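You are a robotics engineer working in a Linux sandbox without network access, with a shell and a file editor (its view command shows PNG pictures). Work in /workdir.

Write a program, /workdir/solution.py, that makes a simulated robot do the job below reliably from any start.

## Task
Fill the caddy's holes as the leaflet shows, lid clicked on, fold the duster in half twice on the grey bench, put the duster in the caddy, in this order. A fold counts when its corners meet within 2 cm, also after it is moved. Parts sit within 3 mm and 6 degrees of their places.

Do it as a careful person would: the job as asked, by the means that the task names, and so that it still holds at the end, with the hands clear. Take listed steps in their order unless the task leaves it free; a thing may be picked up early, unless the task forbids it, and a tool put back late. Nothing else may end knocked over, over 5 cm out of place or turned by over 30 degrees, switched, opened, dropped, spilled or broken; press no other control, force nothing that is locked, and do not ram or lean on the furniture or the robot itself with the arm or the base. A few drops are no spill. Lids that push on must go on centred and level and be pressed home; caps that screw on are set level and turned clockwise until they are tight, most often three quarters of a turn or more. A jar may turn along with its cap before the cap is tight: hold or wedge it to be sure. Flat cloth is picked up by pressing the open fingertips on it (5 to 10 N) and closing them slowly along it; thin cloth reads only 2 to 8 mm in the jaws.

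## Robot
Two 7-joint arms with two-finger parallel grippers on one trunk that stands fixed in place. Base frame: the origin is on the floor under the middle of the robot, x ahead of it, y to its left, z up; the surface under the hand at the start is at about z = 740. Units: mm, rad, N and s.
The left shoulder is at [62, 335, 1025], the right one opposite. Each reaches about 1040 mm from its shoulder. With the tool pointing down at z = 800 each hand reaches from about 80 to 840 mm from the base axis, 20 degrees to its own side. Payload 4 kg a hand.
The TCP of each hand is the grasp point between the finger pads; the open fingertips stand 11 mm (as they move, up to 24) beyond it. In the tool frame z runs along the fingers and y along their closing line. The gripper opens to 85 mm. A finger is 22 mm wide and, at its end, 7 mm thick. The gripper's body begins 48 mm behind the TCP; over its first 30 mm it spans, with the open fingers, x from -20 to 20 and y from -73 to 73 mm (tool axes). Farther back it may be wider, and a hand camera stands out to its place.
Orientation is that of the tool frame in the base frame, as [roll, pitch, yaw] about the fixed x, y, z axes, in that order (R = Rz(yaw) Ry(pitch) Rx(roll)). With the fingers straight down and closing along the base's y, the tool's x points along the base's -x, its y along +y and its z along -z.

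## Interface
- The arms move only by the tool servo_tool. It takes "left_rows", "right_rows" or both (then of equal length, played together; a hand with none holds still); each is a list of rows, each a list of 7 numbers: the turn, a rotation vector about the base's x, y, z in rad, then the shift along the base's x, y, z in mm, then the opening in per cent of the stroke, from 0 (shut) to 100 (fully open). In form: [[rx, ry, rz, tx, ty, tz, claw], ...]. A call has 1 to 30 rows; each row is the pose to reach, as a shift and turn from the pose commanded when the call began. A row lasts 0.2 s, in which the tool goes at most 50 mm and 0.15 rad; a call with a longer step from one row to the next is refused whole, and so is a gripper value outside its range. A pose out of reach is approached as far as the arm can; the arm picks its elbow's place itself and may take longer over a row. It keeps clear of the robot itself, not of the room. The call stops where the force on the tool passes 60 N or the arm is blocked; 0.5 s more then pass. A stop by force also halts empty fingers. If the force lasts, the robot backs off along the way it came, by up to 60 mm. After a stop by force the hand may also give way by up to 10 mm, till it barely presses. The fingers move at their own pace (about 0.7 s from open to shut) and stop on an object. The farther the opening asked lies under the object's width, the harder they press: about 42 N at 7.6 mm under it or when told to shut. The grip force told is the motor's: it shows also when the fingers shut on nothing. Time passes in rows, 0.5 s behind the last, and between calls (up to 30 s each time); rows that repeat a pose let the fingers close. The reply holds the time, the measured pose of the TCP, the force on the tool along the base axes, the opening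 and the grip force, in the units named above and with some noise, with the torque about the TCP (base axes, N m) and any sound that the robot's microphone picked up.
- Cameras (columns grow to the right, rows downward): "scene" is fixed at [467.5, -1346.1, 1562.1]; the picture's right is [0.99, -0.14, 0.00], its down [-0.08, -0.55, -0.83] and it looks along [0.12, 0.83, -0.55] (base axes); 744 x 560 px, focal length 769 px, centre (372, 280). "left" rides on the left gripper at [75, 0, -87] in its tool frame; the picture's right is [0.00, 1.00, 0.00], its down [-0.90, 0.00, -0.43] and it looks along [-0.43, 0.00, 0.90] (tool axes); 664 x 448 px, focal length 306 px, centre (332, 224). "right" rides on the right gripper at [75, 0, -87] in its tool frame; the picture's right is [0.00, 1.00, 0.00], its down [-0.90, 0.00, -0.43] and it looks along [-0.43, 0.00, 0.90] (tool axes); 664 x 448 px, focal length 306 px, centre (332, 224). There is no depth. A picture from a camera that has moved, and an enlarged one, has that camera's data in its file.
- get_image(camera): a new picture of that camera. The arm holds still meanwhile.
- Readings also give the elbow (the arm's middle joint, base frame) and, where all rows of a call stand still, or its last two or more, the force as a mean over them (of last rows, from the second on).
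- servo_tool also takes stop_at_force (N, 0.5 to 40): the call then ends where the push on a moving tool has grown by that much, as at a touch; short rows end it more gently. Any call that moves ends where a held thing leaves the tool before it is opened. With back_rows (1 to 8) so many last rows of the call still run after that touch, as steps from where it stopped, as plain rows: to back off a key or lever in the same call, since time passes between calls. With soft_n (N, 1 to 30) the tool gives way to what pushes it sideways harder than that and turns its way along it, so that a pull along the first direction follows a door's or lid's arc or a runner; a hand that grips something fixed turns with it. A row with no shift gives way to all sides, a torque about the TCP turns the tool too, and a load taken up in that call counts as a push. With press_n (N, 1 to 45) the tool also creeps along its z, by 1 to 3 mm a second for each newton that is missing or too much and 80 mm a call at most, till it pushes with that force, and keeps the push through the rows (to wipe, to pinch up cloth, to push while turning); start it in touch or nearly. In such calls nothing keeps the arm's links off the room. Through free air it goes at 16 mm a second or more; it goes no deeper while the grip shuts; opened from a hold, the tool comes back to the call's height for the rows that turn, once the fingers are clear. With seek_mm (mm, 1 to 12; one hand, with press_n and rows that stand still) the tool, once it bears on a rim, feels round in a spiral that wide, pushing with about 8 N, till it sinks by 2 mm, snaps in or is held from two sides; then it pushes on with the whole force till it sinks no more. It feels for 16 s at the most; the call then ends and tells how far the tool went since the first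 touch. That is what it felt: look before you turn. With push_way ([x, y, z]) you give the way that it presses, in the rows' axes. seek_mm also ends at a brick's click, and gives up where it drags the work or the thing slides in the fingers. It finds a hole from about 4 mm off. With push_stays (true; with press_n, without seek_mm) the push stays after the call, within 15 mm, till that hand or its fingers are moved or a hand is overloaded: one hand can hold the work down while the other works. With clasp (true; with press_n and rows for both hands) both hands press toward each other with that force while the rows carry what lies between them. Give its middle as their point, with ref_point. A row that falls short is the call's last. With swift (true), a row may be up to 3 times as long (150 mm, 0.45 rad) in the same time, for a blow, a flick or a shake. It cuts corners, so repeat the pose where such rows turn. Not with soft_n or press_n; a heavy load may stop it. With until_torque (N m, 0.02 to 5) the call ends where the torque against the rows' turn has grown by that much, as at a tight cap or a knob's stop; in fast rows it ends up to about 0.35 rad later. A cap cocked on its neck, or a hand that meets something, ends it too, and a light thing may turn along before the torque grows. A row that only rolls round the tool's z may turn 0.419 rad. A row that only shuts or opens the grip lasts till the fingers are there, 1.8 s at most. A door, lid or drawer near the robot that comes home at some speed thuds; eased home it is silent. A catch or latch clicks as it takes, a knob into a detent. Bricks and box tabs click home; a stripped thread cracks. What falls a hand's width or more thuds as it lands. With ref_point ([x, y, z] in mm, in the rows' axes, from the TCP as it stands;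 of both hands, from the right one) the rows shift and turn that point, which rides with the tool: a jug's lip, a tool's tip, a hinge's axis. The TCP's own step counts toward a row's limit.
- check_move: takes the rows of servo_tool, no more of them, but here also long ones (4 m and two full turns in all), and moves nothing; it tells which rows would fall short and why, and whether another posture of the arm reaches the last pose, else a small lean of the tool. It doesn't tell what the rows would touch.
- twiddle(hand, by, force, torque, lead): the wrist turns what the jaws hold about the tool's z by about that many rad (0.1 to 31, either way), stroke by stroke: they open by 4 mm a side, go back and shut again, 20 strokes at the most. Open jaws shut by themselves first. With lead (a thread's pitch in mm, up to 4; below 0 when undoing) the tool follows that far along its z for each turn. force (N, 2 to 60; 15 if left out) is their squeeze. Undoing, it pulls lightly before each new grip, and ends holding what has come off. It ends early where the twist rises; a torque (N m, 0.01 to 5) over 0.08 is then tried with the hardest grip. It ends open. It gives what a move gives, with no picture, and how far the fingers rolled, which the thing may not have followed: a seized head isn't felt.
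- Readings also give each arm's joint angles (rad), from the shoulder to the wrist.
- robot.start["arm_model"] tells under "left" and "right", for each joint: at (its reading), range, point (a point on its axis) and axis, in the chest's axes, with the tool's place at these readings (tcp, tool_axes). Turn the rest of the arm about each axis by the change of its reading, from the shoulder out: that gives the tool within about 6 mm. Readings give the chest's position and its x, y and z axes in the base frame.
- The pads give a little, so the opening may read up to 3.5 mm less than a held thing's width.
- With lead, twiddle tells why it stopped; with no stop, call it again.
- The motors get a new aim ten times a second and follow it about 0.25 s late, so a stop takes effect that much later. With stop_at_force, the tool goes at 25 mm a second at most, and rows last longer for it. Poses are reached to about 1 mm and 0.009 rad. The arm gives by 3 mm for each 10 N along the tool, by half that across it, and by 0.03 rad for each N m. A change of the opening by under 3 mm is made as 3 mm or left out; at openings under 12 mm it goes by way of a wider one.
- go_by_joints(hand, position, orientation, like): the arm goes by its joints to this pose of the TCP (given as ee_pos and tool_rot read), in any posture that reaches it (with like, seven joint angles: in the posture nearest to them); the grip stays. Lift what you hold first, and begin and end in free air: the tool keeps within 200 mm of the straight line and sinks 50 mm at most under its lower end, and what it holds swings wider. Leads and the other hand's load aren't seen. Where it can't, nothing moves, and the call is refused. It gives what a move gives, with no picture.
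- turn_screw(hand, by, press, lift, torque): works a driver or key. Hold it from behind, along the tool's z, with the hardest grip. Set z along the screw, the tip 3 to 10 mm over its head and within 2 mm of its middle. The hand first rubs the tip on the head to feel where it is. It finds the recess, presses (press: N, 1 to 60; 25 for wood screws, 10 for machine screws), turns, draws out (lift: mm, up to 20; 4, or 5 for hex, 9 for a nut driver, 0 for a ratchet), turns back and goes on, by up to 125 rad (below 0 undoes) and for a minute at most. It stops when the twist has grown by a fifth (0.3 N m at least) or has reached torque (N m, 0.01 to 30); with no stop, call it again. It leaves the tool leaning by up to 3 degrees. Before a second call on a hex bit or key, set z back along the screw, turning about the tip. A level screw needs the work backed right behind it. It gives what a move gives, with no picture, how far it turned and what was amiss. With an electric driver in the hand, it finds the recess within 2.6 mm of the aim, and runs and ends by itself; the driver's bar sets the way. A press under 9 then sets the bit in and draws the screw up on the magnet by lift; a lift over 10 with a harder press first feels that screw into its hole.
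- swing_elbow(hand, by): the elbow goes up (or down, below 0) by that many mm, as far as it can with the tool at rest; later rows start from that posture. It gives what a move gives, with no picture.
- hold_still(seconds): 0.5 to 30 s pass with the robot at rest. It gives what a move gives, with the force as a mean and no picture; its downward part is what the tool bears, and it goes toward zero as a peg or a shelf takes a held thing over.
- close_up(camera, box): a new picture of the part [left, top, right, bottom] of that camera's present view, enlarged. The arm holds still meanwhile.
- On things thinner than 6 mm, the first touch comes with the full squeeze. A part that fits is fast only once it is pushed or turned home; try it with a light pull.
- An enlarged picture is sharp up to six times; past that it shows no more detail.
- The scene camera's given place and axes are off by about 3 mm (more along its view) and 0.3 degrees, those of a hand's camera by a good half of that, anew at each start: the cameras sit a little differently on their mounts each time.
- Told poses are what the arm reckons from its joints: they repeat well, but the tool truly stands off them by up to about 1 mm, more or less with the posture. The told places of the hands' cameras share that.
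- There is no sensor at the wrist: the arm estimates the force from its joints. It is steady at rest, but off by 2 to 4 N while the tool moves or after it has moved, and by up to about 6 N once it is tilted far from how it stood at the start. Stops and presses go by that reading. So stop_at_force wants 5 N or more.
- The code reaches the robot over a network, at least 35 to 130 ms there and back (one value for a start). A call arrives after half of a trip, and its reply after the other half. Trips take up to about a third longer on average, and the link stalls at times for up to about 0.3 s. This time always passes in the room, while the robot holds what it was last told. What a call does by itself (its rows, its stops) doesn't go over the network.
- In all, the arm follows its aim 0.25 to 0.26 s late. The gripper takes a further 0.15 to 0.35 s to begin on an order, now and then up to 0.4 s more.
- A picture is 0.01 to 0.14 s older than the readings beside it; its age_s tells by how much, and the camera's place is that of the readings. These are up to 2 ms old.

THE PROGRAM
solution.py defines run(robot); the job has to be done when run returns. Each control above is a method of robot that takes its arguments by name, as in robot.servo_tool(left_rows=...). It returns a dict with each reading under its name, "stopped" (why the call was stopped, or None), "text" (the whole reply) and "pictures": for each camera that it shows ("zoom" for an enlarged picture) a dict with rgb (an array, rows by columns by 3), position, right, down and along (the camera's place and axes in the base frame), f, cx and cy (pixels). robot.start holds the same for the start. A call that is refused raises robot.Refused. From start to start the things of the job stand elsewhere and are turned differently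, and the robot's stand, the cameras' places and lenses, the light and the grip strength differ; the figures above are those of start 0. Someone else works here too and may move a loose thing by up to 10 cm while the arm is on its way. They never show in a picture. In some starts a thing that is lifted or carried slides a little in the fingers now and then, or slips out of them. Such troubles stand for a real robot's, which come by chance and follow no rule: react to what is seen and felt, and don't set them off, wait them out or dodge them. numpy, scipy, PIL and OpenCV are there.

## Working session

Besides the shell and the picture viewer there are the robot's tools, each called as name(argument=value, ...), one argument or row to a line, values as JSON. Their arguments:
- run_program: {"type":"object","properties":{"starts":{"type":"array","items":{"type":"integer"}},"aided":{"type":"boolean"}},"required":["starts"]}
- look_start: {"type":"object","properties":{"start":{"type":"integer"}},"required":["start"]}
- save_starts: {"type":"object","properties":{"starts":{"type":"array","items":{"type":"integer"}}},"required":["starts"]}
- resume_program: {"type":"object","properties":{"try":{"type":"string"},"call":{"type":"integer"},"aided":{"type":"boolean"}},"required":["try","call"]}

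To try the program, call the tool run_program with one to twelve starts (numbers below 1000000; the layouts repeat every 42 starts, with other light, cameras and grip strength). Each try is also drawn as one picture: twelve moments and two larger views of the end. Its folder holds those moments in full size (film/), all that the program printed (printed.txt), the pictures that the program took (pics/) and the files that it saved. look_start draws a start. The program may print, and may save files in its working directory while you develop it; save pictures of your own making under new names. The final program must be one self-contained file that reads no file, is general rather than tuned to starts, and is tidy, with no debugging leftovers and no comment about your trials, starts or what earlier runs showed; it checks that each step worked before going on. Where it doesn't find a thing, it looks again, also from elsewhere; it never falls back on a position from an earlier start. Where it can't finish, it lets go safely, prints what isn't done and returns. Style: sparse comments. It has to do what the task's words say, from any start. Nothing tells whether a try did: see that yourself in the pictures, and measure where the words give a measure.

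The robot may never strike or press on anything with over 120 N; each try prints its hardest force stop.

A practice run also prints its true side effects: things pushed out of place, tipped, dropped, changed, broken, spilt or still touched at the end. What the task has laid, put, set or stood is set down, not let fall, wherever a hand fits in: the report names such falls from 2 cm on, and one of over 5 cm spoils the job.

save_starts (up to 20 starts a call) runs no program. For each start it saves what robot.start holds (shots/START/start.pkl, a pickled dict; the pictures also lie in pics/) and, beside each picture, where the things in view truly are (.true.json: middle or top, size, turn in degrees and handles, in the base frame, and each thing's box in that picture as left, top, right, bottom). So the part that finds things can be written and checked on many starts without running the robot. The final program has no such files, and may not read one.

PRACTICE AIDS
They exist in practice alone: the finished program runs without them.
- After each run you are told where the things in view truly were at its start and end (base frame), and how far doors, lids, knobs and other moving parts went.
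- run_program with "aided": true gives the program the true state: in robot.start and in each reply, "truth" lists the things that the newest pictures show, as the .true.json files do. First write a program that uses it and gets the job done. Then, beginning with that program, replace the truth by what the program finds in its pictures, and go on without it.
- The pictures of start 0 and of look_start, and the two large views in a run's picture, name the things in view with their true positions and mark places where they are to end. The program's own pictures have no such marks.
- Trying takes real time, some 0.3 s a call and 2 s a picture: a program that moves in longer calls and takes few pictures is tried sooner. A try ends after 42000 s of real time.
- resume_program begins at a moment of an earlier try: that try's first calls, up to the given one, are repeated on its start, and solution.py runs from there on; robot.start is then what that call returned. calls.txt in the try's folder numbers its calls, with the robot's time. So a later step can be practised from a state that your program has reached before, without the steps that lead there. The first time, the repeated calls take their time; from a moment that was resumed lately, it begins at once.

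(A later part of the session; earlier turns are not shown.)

View /workdir/tmp/a.png

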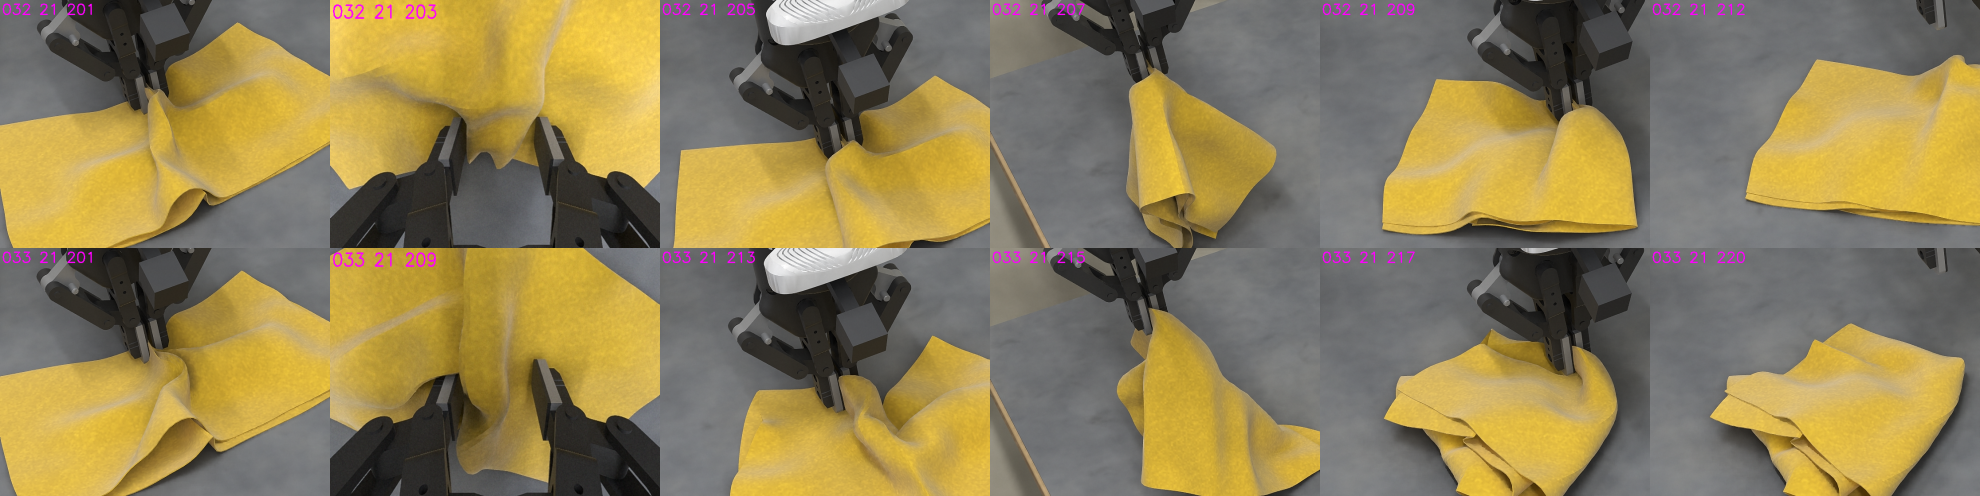

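```bash
cd /workdir && ls && wc -l src/*.py
```

```text
dev
pics
runs
shots
solution.py
src
start0
tmp
  290 src/a_motion.py
  374 src/b_vision.py
  369 src/c_world.py
  370 src/d_parts.py
   88 src/e_outline.py
  181 src/f_cloth.py
  241 src/g_duster.py
 1913 total
```

```bash
cd /workdir && cat src/f_cloth.py
```

```text
DOWN = [0, 0, -1]
DRAG = 70.0
RNG = __import__('random').Random()


def tip_pose(tip, axes, width=2.0):
    """The pose of a hand whose fingertips are at a point."""
    return tip - fingertip(width) * axes[:, 2] + (8 * abs(axes[2, 0]) + (width / 2 + 6) * abs(axes[2, 1])) * UP, axes


def gap(balls, others):
    return float((np.linalg.norm(balls[:, None, :3] - others[:, :3], axis=2) - others[:, 3] - balls[:, 3:]).min())


def posed_arm(hand, pos, axes, width, joints=None):
    joints = plain_posture(hand, pos, axes) if joints is None else joints
    return np.r_[placed(hand_balls(width), pos, axes), forearm_balls(hand, joints)]


def moved(spot, start, goal):
    """Where a spot (x, y, yaw) gets to as it rides with a frame from start to goal."""
    return at(out_of(goal, into(start, spot)), spot[2] + goal[2] - start[2])


def carrying(hand, spot, height, tilt=0.0):
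    """The cost and the pose of the easy way nearest to a tilt to have the fingertips over a spot (x, y, heading)."""
    outward = unit(spot[:2] - SHOULDER[hand][:2])
    poses = [(abs(lean), tip_pose(at(spot, BENCH_Z + height), leaning(spot[2], tilt + lean * outward))) for lean in np.arange(-4, 12) / 10]
    return cheapest([(lean + 2 * strain(hand, *pose) ** 6, pose) for lean, pose in poses])


def splay(spots, hand, more):
    """The lean that keeps a hand off the other one."""
    inward = spots.get(OTHER[hand], spots[hand])[:2] - spots[hand][:2]
    return unit(inward) * max(0.0, 240 - norm(inward)) / 420 + more * unit(unit(inward) - [0, SIDE[hand]])


class Hands:
    """Pinches cloth up, carries it and lets it go. A spot is x, y and the heading of a hand."""

    def __init__(self, place):
        self.place, self.rig = place, place.rig
        self.opening = 50.0

    def tip(self, hand):
        return self.rig.pos(hand) + fingertip(self.rig.width(hand)) * self.rig.axes(hand)[:, 2]

    def fault(self, routes, width):
        """By how much the arms would miss their room or their reach on these routes."""
        rig, tracks = self.rig, {hand: [] for hand in routes}
        for legs in zip(*(rig.legs(hand, goals) for hand, goals in routes.items())):
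            count = max(2 + int(length / 35 + angle / 0.25) for _, length, angle in legs)
            for hand, (pose, _, _) in zip(routes, legs):
                tracks[hand] += map(pose, np.linspace(0, 1, count)[1:])
        arms, worst = {hand: itertools.repeat(self.place.arm_balls(hand)) for hand in HANDS}, 0.0
        for hand, poses in tracks.items():
            postures = rehearse(hand, rig.joints(hand), poses)
            arms[hand] = [posed_arm(hand, *pose, width, joints) for pose, joints in zip(poses, postures)]
            worst = max(worst, 2 - self.place.clearance(np.concatenate(arms[hand])), 60 * (max(map(joint_strain, postures)) - 1.3))
            worst > 0 and width < 5 and note("FAULT", hand, self.place.clearance(np.concatenate(arms[hand])), max(postures, key=joint_strain), int(np.argmax(list(map(joint_strain, postures)))), len(postures))
        min(map(gap, arms["left"], arms["right"])) < 12 and width < 5 and note("FAULT gap", np.array(list(map(gap, arms["left"], arms["right"])))[::3])
        return max(worst, 12 - min(map(gap, arms["left"], arms["right"])))

    def go(self, poses, claw):
        """Brings empty hands to their poses, together if they can."""
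        for hand in poses:
            self.place.straighten(hand, 25)
        routes = {hand: [pose] for hand, pose in poses.items()}
        if self.fault(routes, STROKE) <= 0:
            self.rig.follow(routes, dict.fromkeys(poses, claw))
        for hand in sorted(poses, key=lambda hand: -gap(posed_arm(hand, *poses[hand], claw), self.place.arm_balls(OTHER[hand]))):
            if not self.rig.is_at(hand, *poses[hand]):
                self.place.travel(hand, *poses[hand], claw=claw)

    def stances(self, hand, spot):
        """The ways to set a hand's fingertips on a spot, as (cost, axes, balls)."""
        found = []
        for pitch in (0, 0.2, -0.2, 0.4, -0.4, 0.6, -0.6, 0.8):
            pos, axes = tip_pose(at(spot, BENCH_Z), tool_axes(spot[2], pitch), self.opening)
            effort = max(strain(hand, pos, axes), strain(hand, pos + 70 * UP, axes))
            if effort < 1:
                balls = posed_arm(hand, pos, axes, self.opening)
                room = self.place.clearance(balls)
                if room > 4:
                    found.append((1.5 * effort ** 2 + 2 * abs(pitch) + max(0, 15 - room) / 6, axes, balls))
        return found

    def plan(self, spots, ends):
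        """The cost and the (spot, axes) of the best pinches at these spots, or half a turn from them, that can be taken to the ends."""
        choices = []
        for hand, spot in spots.items():
            choices.append([])
            for swing in ([0, 0, 0], [0, 0, math.pi]):
                later = carrying(hand, ends[hand] + swing, 0)[0]
                roll = wrap(spot[2] + swing[2] - bearing(spot[:2] - SHOULDER[hand][:2]))
                last = roll + ends[hand][2] - spot[2] - wrap(bearing(ends[hand] - SHOULDER[hand]) - bearing(spot - SHOULDER[hand]))
                if later < 2.5 and abs(last) < 2.5:
                    later += 0.2 * (abs(roll) + abs(last))
                    choices[-1] += [(cost + later, spot + swing, *rest) for cost, *rest in self.stances(hand, spot + swing)]
        for chosen in sorted(itertools.product(*choices), key=lambda some: sum(option[0] for option in some)):
            if len(chosen) == 1 or gap(chosen[0][3], chosen[1][3]) > 28:
                return sum(option[0] for option in chosen), {hand: option[1:3] for hand, option in zip(spots, chosen)}
        return math.inf, None

    def over(self, plan, height):
        return {hand: tip_pose(at(spot, BENCH_Z + height), axes, self.opening) for hand, (spot, axes) in plan.items()}

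    def touch(self, plan, force):
        rig = self.rig
        for height, speed in ((7, 80), (1, 14)):
            rig.follow({hand: [pose] for hand, pose in self.over(plan, height).items()}, speed=speed)
        rig.jaws(dict.fromkeys(plan, self.opening), 1, press_n=force, push_way=DOWN)

    def stroke(self, shifts, opening, rows, **options):
        """Moves the fingertips evenly along the bench while the jaws go to an opening."""
        rig = self.rig
        rig.play({hand: [(rig.pos(hand) + t * at(shift, 0), rig.axes(hand), rig.claw[hand] + t * (opening - rig.claw[hand]))
                         for t in np.minimum(np.arange(1, rows + 2) / rows, 1)] for hand, shift in shifts.items()}, **options)

    def lift(self, hands, by=70, speed=120):
        self.rig.follow({hand: [(self.rig.pos(hand) + by * UP, None)] for hand in hands}, speed=speed)

    def pinch(self, plan):
        rig = self.rig
        force = RNG.choice([6, 10])
        self.go({**PARK, **self.over(plan, 70)}, self.opening)
        self.touch(plan, force)
        self.shut(dict.fromkeys(plan, np.zeros(2)), force)
        before = [rig.width(h) for h in plan]
        self.lift(plan, 20, 50)
        note("pinched", self.opening, force, before, [rig.width(h) for h in plan], [round(float(rig.axes(h)[2, 0]), 1) for h in plan])
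        self.check_hold(plan)

    def shut(self, shifts, force):
        """Closes the jaws along the bench."""
        self.stroke(shifts, 0, 11, press_n=force, push_way=DOWN)
        for _ in range(2):
            stuck = {hand: self.rig.width(hand) for hand in shifts if self.rig.width(hand) > 20}
            if stuck:
                self.rig.claw.update(stuck)
                self.rig.jaws(dict.fromkeys(stuck, 0), 7, press_n=force, push_way=DOWN)

    def spot(self, hand):
        return at(self.tip(hand), split_axes(self.rig.axes(hand))[0])

    def check_hold(self, hands):
        if min(map(self.rig.width, hands)) < 0.5:
            raise Failed("the duster is not in the jaws")

    def sweep(self, stops, speed=130, **options):
        """Carries the cloth through stops, each a height and the spots of the holding hands."""
        for more in (0, 0.15, 0.3, 0.5):
            routes = {hand: [carrying(hand, spots[hand], height, splay(spots, hand, more))[1] for height, spots in stops] for hand in stops[0][1]}
            if self.fault(routes, 2) <= 10 * more:
                break
        else:
            raise Failed("the arms have no room to carry the duster")
        self.rig.follow(routes, speed=speed, **options)
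        self.check_hold(routes)
        if not options and not all(self.rig.is_at(hand, *poses[-1], 12) for hand, poses in routes.items()):
            raise Failed("the hands did not reach their places")

    def tension(self):
        return (self.rig.force("left") - self.rig.force("right")) @ unit(self.tip("right") - self.tip("left")) / 2

    def let_go(self, middle):
        """Sets down whatever the hands hold of the duster round a place."""
        rig = self.rig
        shut = [hand for hand in HANDS if rig.claw[hand] < 5]
        full = [hand for hand in shut if rig.width(hand) > 0.5]
        held = np.mean([self.tip(hand) for hand in full], 0) if full else at(middle, BENCH_Z)
        if held[2] > BENCH_Z + 60:
            for share, height in ((1, 25), (0.6, 60), (0.3, 60), (1, 200)):
                spots = {hand: at(self.tip(hand)[:2] + share * (middle - held[:2]), split_axes(rig.axes(hand))[0]) for hand in shut}
                routes = {hand: [carrying(hand, spots[hand], h)[1] for h in (held[2] - BENCH_Z, height)] for hand in shut}
                if self.fault(routes, 50) <= 8:
                    rig.follow(routes, speed=120)
                    break
        if shut:
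            rig.jaws(dict.fromkeys(shut, 50), 3)
        rig.follow({hand: [(at(rig.pos(hand), max(rig.pos(hand)[2], 870)), None)] for hand in HANDS})
```

```bash
cd /workdir && cat src/g_duster.py
```

```text
HALF = CLOTH / 2


class Duster:
    """Spreads the duster, folds it and puts it away. An edge or a corner is a frame whose yaw points off the cloth."""

    def __init__(self, place):
        self.place, self.rig, self.hands = place, place.rig, Hands(place)
        self.middle = place.heap.mean(0)
        self.tried, self.released = [], []
        reaches = [(hand, (u, 125 * SIDE[hand])) for hand in HANDS for u in (-125, 125)]
        self.square = self.best_frame(HALF, HALF, reaches, np.arange(-0.6, 0.61, 0.15))[1]

    def best_frame(self, depth, width, wrists, yaws):
        """The cost and the frame of the place where a rectangle has the most room and the wrists get to their points best."""
        place = self.place
        frames = lattice(np.arange(280, 860, 12), np.arange(-420, 620, 16), yaws)

        def spots(point):
            c, s = np.cos(frames[:, 2]), np.sin(frames[:, 2])
            return frames[:, :2] + np.c_[c * point[0] - s * point[1], s * point[0] + c * point[1]]
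        cost = 0.5 * (frames[:, 2] - np.median(yaws)) ** 2
        for more, wanted, scale in ((0, 45, 16), (50, 20, 40)):
            points = lattice(np.linspace(-depth - more, depth + more, 5), np.linspace(-width, width, 5))
            cost += (np.maximum(wanted - np.min([place.room_on_bench(spots(p)) for p in points], 0), 0) / scale) ** 2
        for hand, point in wrists:
            far = np.linalg.norm(spots(point) - SHOULDER[hand][:2], axis=1)
            cost += (np.maximum(far - 640, 0) / 60) ** 2 + (np.maximum(380 - far, 0) / 60) ** 2 + far / 3000
        return cost.min(), frames[np.argmin(cost)]

    def lookout(self, hand, point):
        options = []
        for back, height in itertools.product(np.arange(-120, 500, 40), (440, 380)):
            camera = at(point + [-30, 170 * SIDE[hand]], BENCH_Z + height)
            camera[:2] -= back * unit((camera - SHOULDER[hand])[:2])
            sight = unit(at(point, BENCH_Z) - camera)
            axes = turn(np.cross(-UP, sight)) @ tool_axes(bearing(camera - SHOULDER[hand]) / 2, 0.2)
            pos = camera - axes @ CAMERA_AT
            options.append((abs(back) / 100 - height / 100 + 30 * max(strain(hand, pos, axes) - 0.7, 0), pos, axes))
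        return cheapest(options)[1:]

    def look(self, z=CLOTH_Z):
        for _ in range(3):
            aim = self.middle
            self.hands.go({hand: self.lookout(hand, aim) for hand in HANDS}, STROKE)
            outline = Outline([self.place.picture(hand) for hand in HANDS], aim, z)
            self.middle = outline.middle
            if outline.whole and norm(outline.middle - aim) < 70 or norm(outline.middle - aim) < 20:
                break
        note("", *[self.rig.peer(h, at(self.middle, z), np.linalg.norm(outline.points - self.middle, axis=1).max()) and "" for h in HANDS])
        cnote(self, "LOOK area %.2f" % (outline.area / CLOTH ** 2))
        return outline

    def corner_spot(self, tip, edge):
        side = math.copysign(math.pi / 4, wrap(tip.outward - edge))
        return at(tip.point - (self.hands.opening / 2 + 8) * way(tip.outward - side) - 22 * way(tip.outward + side), tip.outward + side)

    def doubt(self, tip):
        return tip.doubt + 0.7 * sum(norm(tip.point - spot) < 25 for spot in self.tried)

    def edge_passes(self, outline, tips):
        """Ways to take the duster by what may be neighbouring corners and lay it out, as (cost, tips, spots, start, goal)."""
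        for first, second in itertools.permutations(tips, 2):
            chord = norm(second.point - first.point)
            start = at((first.point + second.point) / 2, bearing(second.point - first.point) - math.pi / 2)
            beyond = into(start, outline.points)[0]
            if chord > 160 and beyond.max() < 30 - beyond.min():
                skew = abs(wrap(first.outward - start[2] + math.pi / 4)) + abs(wrap(second.outward - start[2] - math.pi / 4))
                again = all(any(norm(tip.point - spot) < 80 for spot in self.released) for tip in (first, second))
                cost = self.doubt(first) + self.doubt(second) + 0.4 * skew + max(0, 280 - chord) / 22 + beyond.max() / 50
                cost += 2.5 * (chord > CLOTH + 15) + 3 * again
                for hands, yaw in ((HANDS[::-1], self.square[2]), (HANDS, self.square[2] + math.pi)):
                    swing = wrap(yaw - start[2])
                    spots = {hand: self.corner_spot(tip, start[2]) for hand, tip in zip(hands, (first, second))}
                    if abs(swing) < 1.9:
                        goal = at(self.square[:2] + (HALF - 45) * way(yaw), start[2] + swing)
                        yield cost + 0.1 * swing ** 2, (first, second), spots, start, goal

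    def choose(self, passes):
        """The cheapest of these passes that the hands can make, with its plan in place of its spots."""
        best = (math.inf,)
        for cost, held, spots, start, goal in sorted(passes, key=lambda option: option[0]):
            if cost < best[0]:
                effort, plan = self.hands.plan(spots, {hand: moved(spot, start, goal) for hand, spot in spots.items()})
                best = cheapest([best, (cost + 0.25 * effort, held, plan, start, goal)])
        if best[0] == math.inf:
            raise Failed("no hand gets at the duster")
        note("PASS", "".join(h[0] for h in best[2]), best[0], [tipinfo(self.rig, t) for t in best[1]], "|", best[3], best[4])
        return best[1:]

    def trail(self, plan, start, goal, length, drag, slack):
        """Lifts the pinched duster clear, takes up the slack between the hands and trails it onto the bench."""
        hands, spots = self.hands, {hand: spot.copy() for hand, (spot, _) in plan.items()}
        length += np.mean([into(start, spot)[0] for spot in spots.values()]) - hands.opening / 2

        def stop(frame, height, back=0.0):
            frame = frame - at(back * way(frame[2]), 0)
            return height, {hand: moved(spot, start, frame) for hand, spot in spots.items()}

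        def set_span(span):
            line = spots["left"][:2] - spots["right"][:2]
            for hand in HANDS:
                spots[hand][:2] += SIDE[hand] * (span - norm(line)) / 2 * unit(line)
        first, top = goal - at((length + drag) * way(goal[2]), 0), length + 35
        above = at((start[:2] + self.middle) / 2, start[2])
        hands.sweep([stop(above + t * (first - above), h * top) for t, h in ((0, 0.6), (0.33, 1), (0.67, 1), (1, 1))])
        span = norm(hands.tip("left") - hands.tip("right"))
        widest = span + slack
        for _ in range(5):
            if span < widest - 5 and hands.tension() < 2.6:
                set_span(min(widest, span + 70))
                hands.sweep([stop(first, top)], 20, stop_at_force=6)
                span = norm(hands.tip("left") - hands.tip("right"))
                note("span", span, hands.tension())
        set_span(span - 2 * max(0, hands.tension() - 2.5))
        cnote(self, "hang")
        low = 0.14 * length
        hands.sweep([stop(first, length + 8), stop(goal, length - low, length - low + 0.3 * drag), stop(goal, 20, 22), stop(goal, 4)], 100)
        cnote(self, "laid")

    def lay_out(self, outline):
        """Takes the duster up by the likeliest corners and lays it out again."""
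        hands = self.hands
        hands.opening = RNG.choice([58, 68])
        held, plan, start, goal = self.choose(self.edge_passes(outline, outline.tips()))
        self.tried = self.tried[-3:] + [tip.point for tip in held]
        hands.pinch(plan)
        self.released = []
        self.trail(plan, start, goal, CLOTH, DRAG, 1.3 * CLOTH - norm(held[0].point - held[1].point))
        self.middle = goal[:2] - (HALF - 45) * way(goal[2])
        self.released = [hands.tip(hand)[:2] for hand in HANDS]
        onward = {hand: (hands.opening / 2 + 4) * way(goal[2]) for hand in plan}
        hands.stroke(onward, min(STROKE, hands.opening + 6), 9, press_n=5, push_way=DOWN)
        hands.lift(plan)

    def spread(self):
        """Lays the duster out until more than half of it lies flat, and returns the frame of its middle line."""
        for attempt in range(8):
            try:
                outline = self.look()
                line = outline.flat_half()
                if line is not None:
                    return line
                self.lay_out(outline)
            except Failed as trouble:
                note("TROUBLE", trouble)
                self.hands.let_go(self.square[:2])
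        raise Failed("the duster could not be spread")

    def fold(self, line):
        """Takes the duster up along its middle line, lays it down doubled and returns its frame, turned to the fold."""
        hands, passes = self.hands, []
        hands.opening = RNG.choice([60, 72])
        wrists = [(hand, (u, v)) for hand in HANDS for u, v in ((50, 140 * SIDE[hand]), (-50, -170), (70, -150))]
        frame = self.best_frame(HALF / 2, HALF, wrists, np.arange(-0.6, 0.61, 0.12))[1]
        for start, onward in itertools.product((line, line + [0, 0, math.pi]), (1,)):
            spots = {hand: at(out_of(start, (0, onward * (HALF - 24) * SIDE[hand])), start[2] + math.pi / 2) for hand in HANDS}
            swing = wrap(bearing(onward * way(frame[2])) - start[2])
            goal = at(out_of(frame, (onward * (HALF / 2 - 35), 0)), start[2] + swing)
            if abs(swing) < 2:
                passes.append((0.3 * swing ** 2, (), spots, start, goal))
        _, plan, start, goal = self.choose(passes)
        hands.pinch(plan)
        self.trail(plan, start, goal, HALF, 45, 0)
        self.rig.jaws(dict.fromkeys(HANDS, 14), 1)
        self.rig.follow({hand: [(self.rig.pos(hand) + at(u * way(goal[2]), z), None) for u, z in ((10, 14), (50, 14), (55, 70))] for hand in HANDS},
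                        dict.fromkeys(HANDS, 30), 60)
        self.middle = goal[:2] - (HALF / 2 - 35) * way(goal[2])
        return self.look(CLOTH_Z + 1).box(goal[2])

    def sight_corner(self, hand, near):
        view = self.rig.peer(hand, at(near[:2] - 15 * way(near[2]), CLOTH_Z), 75)
        return Outline([view], near[:2], least=400).corner(near)

    def plough(self, hand, corner, axes):
        """Gathers all the layers of a corner between fingers that stand on the bare bench beside it."""
        hands, rig = self.hands, self.rig
        hands.opening = 62
        depth = hands.opening / 2 - 14
        hands.go(hands.over({hand: (corner[:2] + 25 * way(corner[2]), axes)}, 60), hands.opening)
        seen = self.sight_corner(hand, corner)
        note("corner", seen, seen - corner)
        hands.touch({hand: (seen[:2] - depth * way(seen[2]), turn((seen[2] - corner[2]) * UP) @ axes)}, 9)
        hands.shut({hand: -5 * way(seen[2])}, 9)
        hands.lift([hand], 35, 50)
        cnote(self, "ploughed")
        rig.peer(hand, hands.tip(hand) - 15 * UP, 60)
        hands.check_hold([hand])

    def fold_again(self, strip):
        hands, rig = self.hands, self.rig
        start = at(out_of(strip, (0, -HALF)), strip[2] - math.pi / 2)
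        side = {"left": -1, "right": 1}
        corners = {hand: at(out_of(start, (0, s * HALF / 2)), start[2] + s * math.pi / 4) for hand, s in side.items()}
        hands.go({"right": PARK["right"]}, STROKE)
        self.plough("left", corners["left"], tool_axes(corners["left"][2], 0.06))
        spot = hands.spot("left")
        rig.follow({"left": [carrying("left", spot, 14, 0.6 * unit(way(strip[2]) + way(start[2])))[1]]})
        self.plough("right", corners["right"], tool_axes(corners["right"][2], 0.06))
        spots = {hand: at(corners[hand][:2] - 17 * way(corners[hand][2]), hands.spot(hand)[2]) for hand in HANDS}
        for hand, s in side.items():
            spots[hand][:2] -= s * 10 * way(start[2] + math.pi / 2)
        goal = start

        def stop(frame, ahead, height):
            return height, {hand: moved(spot, start, frame + at(ahead * way(frame[2]), 0)) for hand, spot in spots.items()}
        hands.sweep([stop(start, -110, 170), stop(start, -60, CLOTH + 10), stop(goal, 60, CLOTH + 10)])
        cnote(self, "hang")
        note("tension", hands.tension())
        hands.sweep([stop(goal, *p) for p in ((0, CLOTH - 35), (-150, 200), (-175, 125), (-115, 120), (-65, 85))], 100)
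        cnote(self, "half")
        outline = Outline([self.place.picture(hand) for hand in HANDS], goal[:2])
        lower = {hand: outline.corner(moved(corner, start, goal)) for hand, corner in corners.items()}
        note("lower", *lower.values())
        yaw = bearing(lower["right"] - lower["left"]) - math.pi / 2
        goal = at(lower["left"][:2] + (HALF / 2 - 6) * across(way(yaw)), goal[2] + wrap(yaw - goal[2]))
        hands.sweep([stop(goal, -20, 40), stop(goal, 0, 8)], 60)
        cnote(self, "laid")
        rig.jaws(dict.fromkeys(HANDS, 50), 4)
        hands.lift(HANDS)
        self.middle = out_of(goal, (-HALF / 2, 0))
        return self.look(CLOTH_Z + 3).box(goal[2])

    def stow(self, packet):
        hands, place = self.hands, self.place
        hands.opening = RNG.choice([60, 80])
        passes, tray = [], out_of(place.caddy, TRAY_MIDDLE[:2])
        for hand, k, j in itertools.product(HANDS, (0, 1), range(4)):
            swing = wrap(place.caddy[2] + j * math.pi / 2 - packet[2])
            passes.append((0.2 * swing ** 2, (), {hand: packet + [0, 0, k * math.pi / 2]}, packet, at(tray, packet[2] + swing)))
        _, plan, start, goal = self.choose(passes)
        hands.pinch(plan)
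        hand, (spot, _) = next(iter(plan.items()))
        hands.sweep([(130, {hand: moved(spot, start, start + t * (goal - start))}) for t in np.linspace(0, 1, 4)])
        cnote(self, "hang")
        zoom_scene(self.rig, at(goal, 830), 120)
        hands.sweep([(12, {hand: moved(spot, start, goal)})], 60)
        cnote(self, "laid")
        hands.stroke({hand: np.zeros(2)}, hands.opening, 9, press_n=4, push_way=DOWN)
        hands.lift(plan)
        self.middle = tray
```

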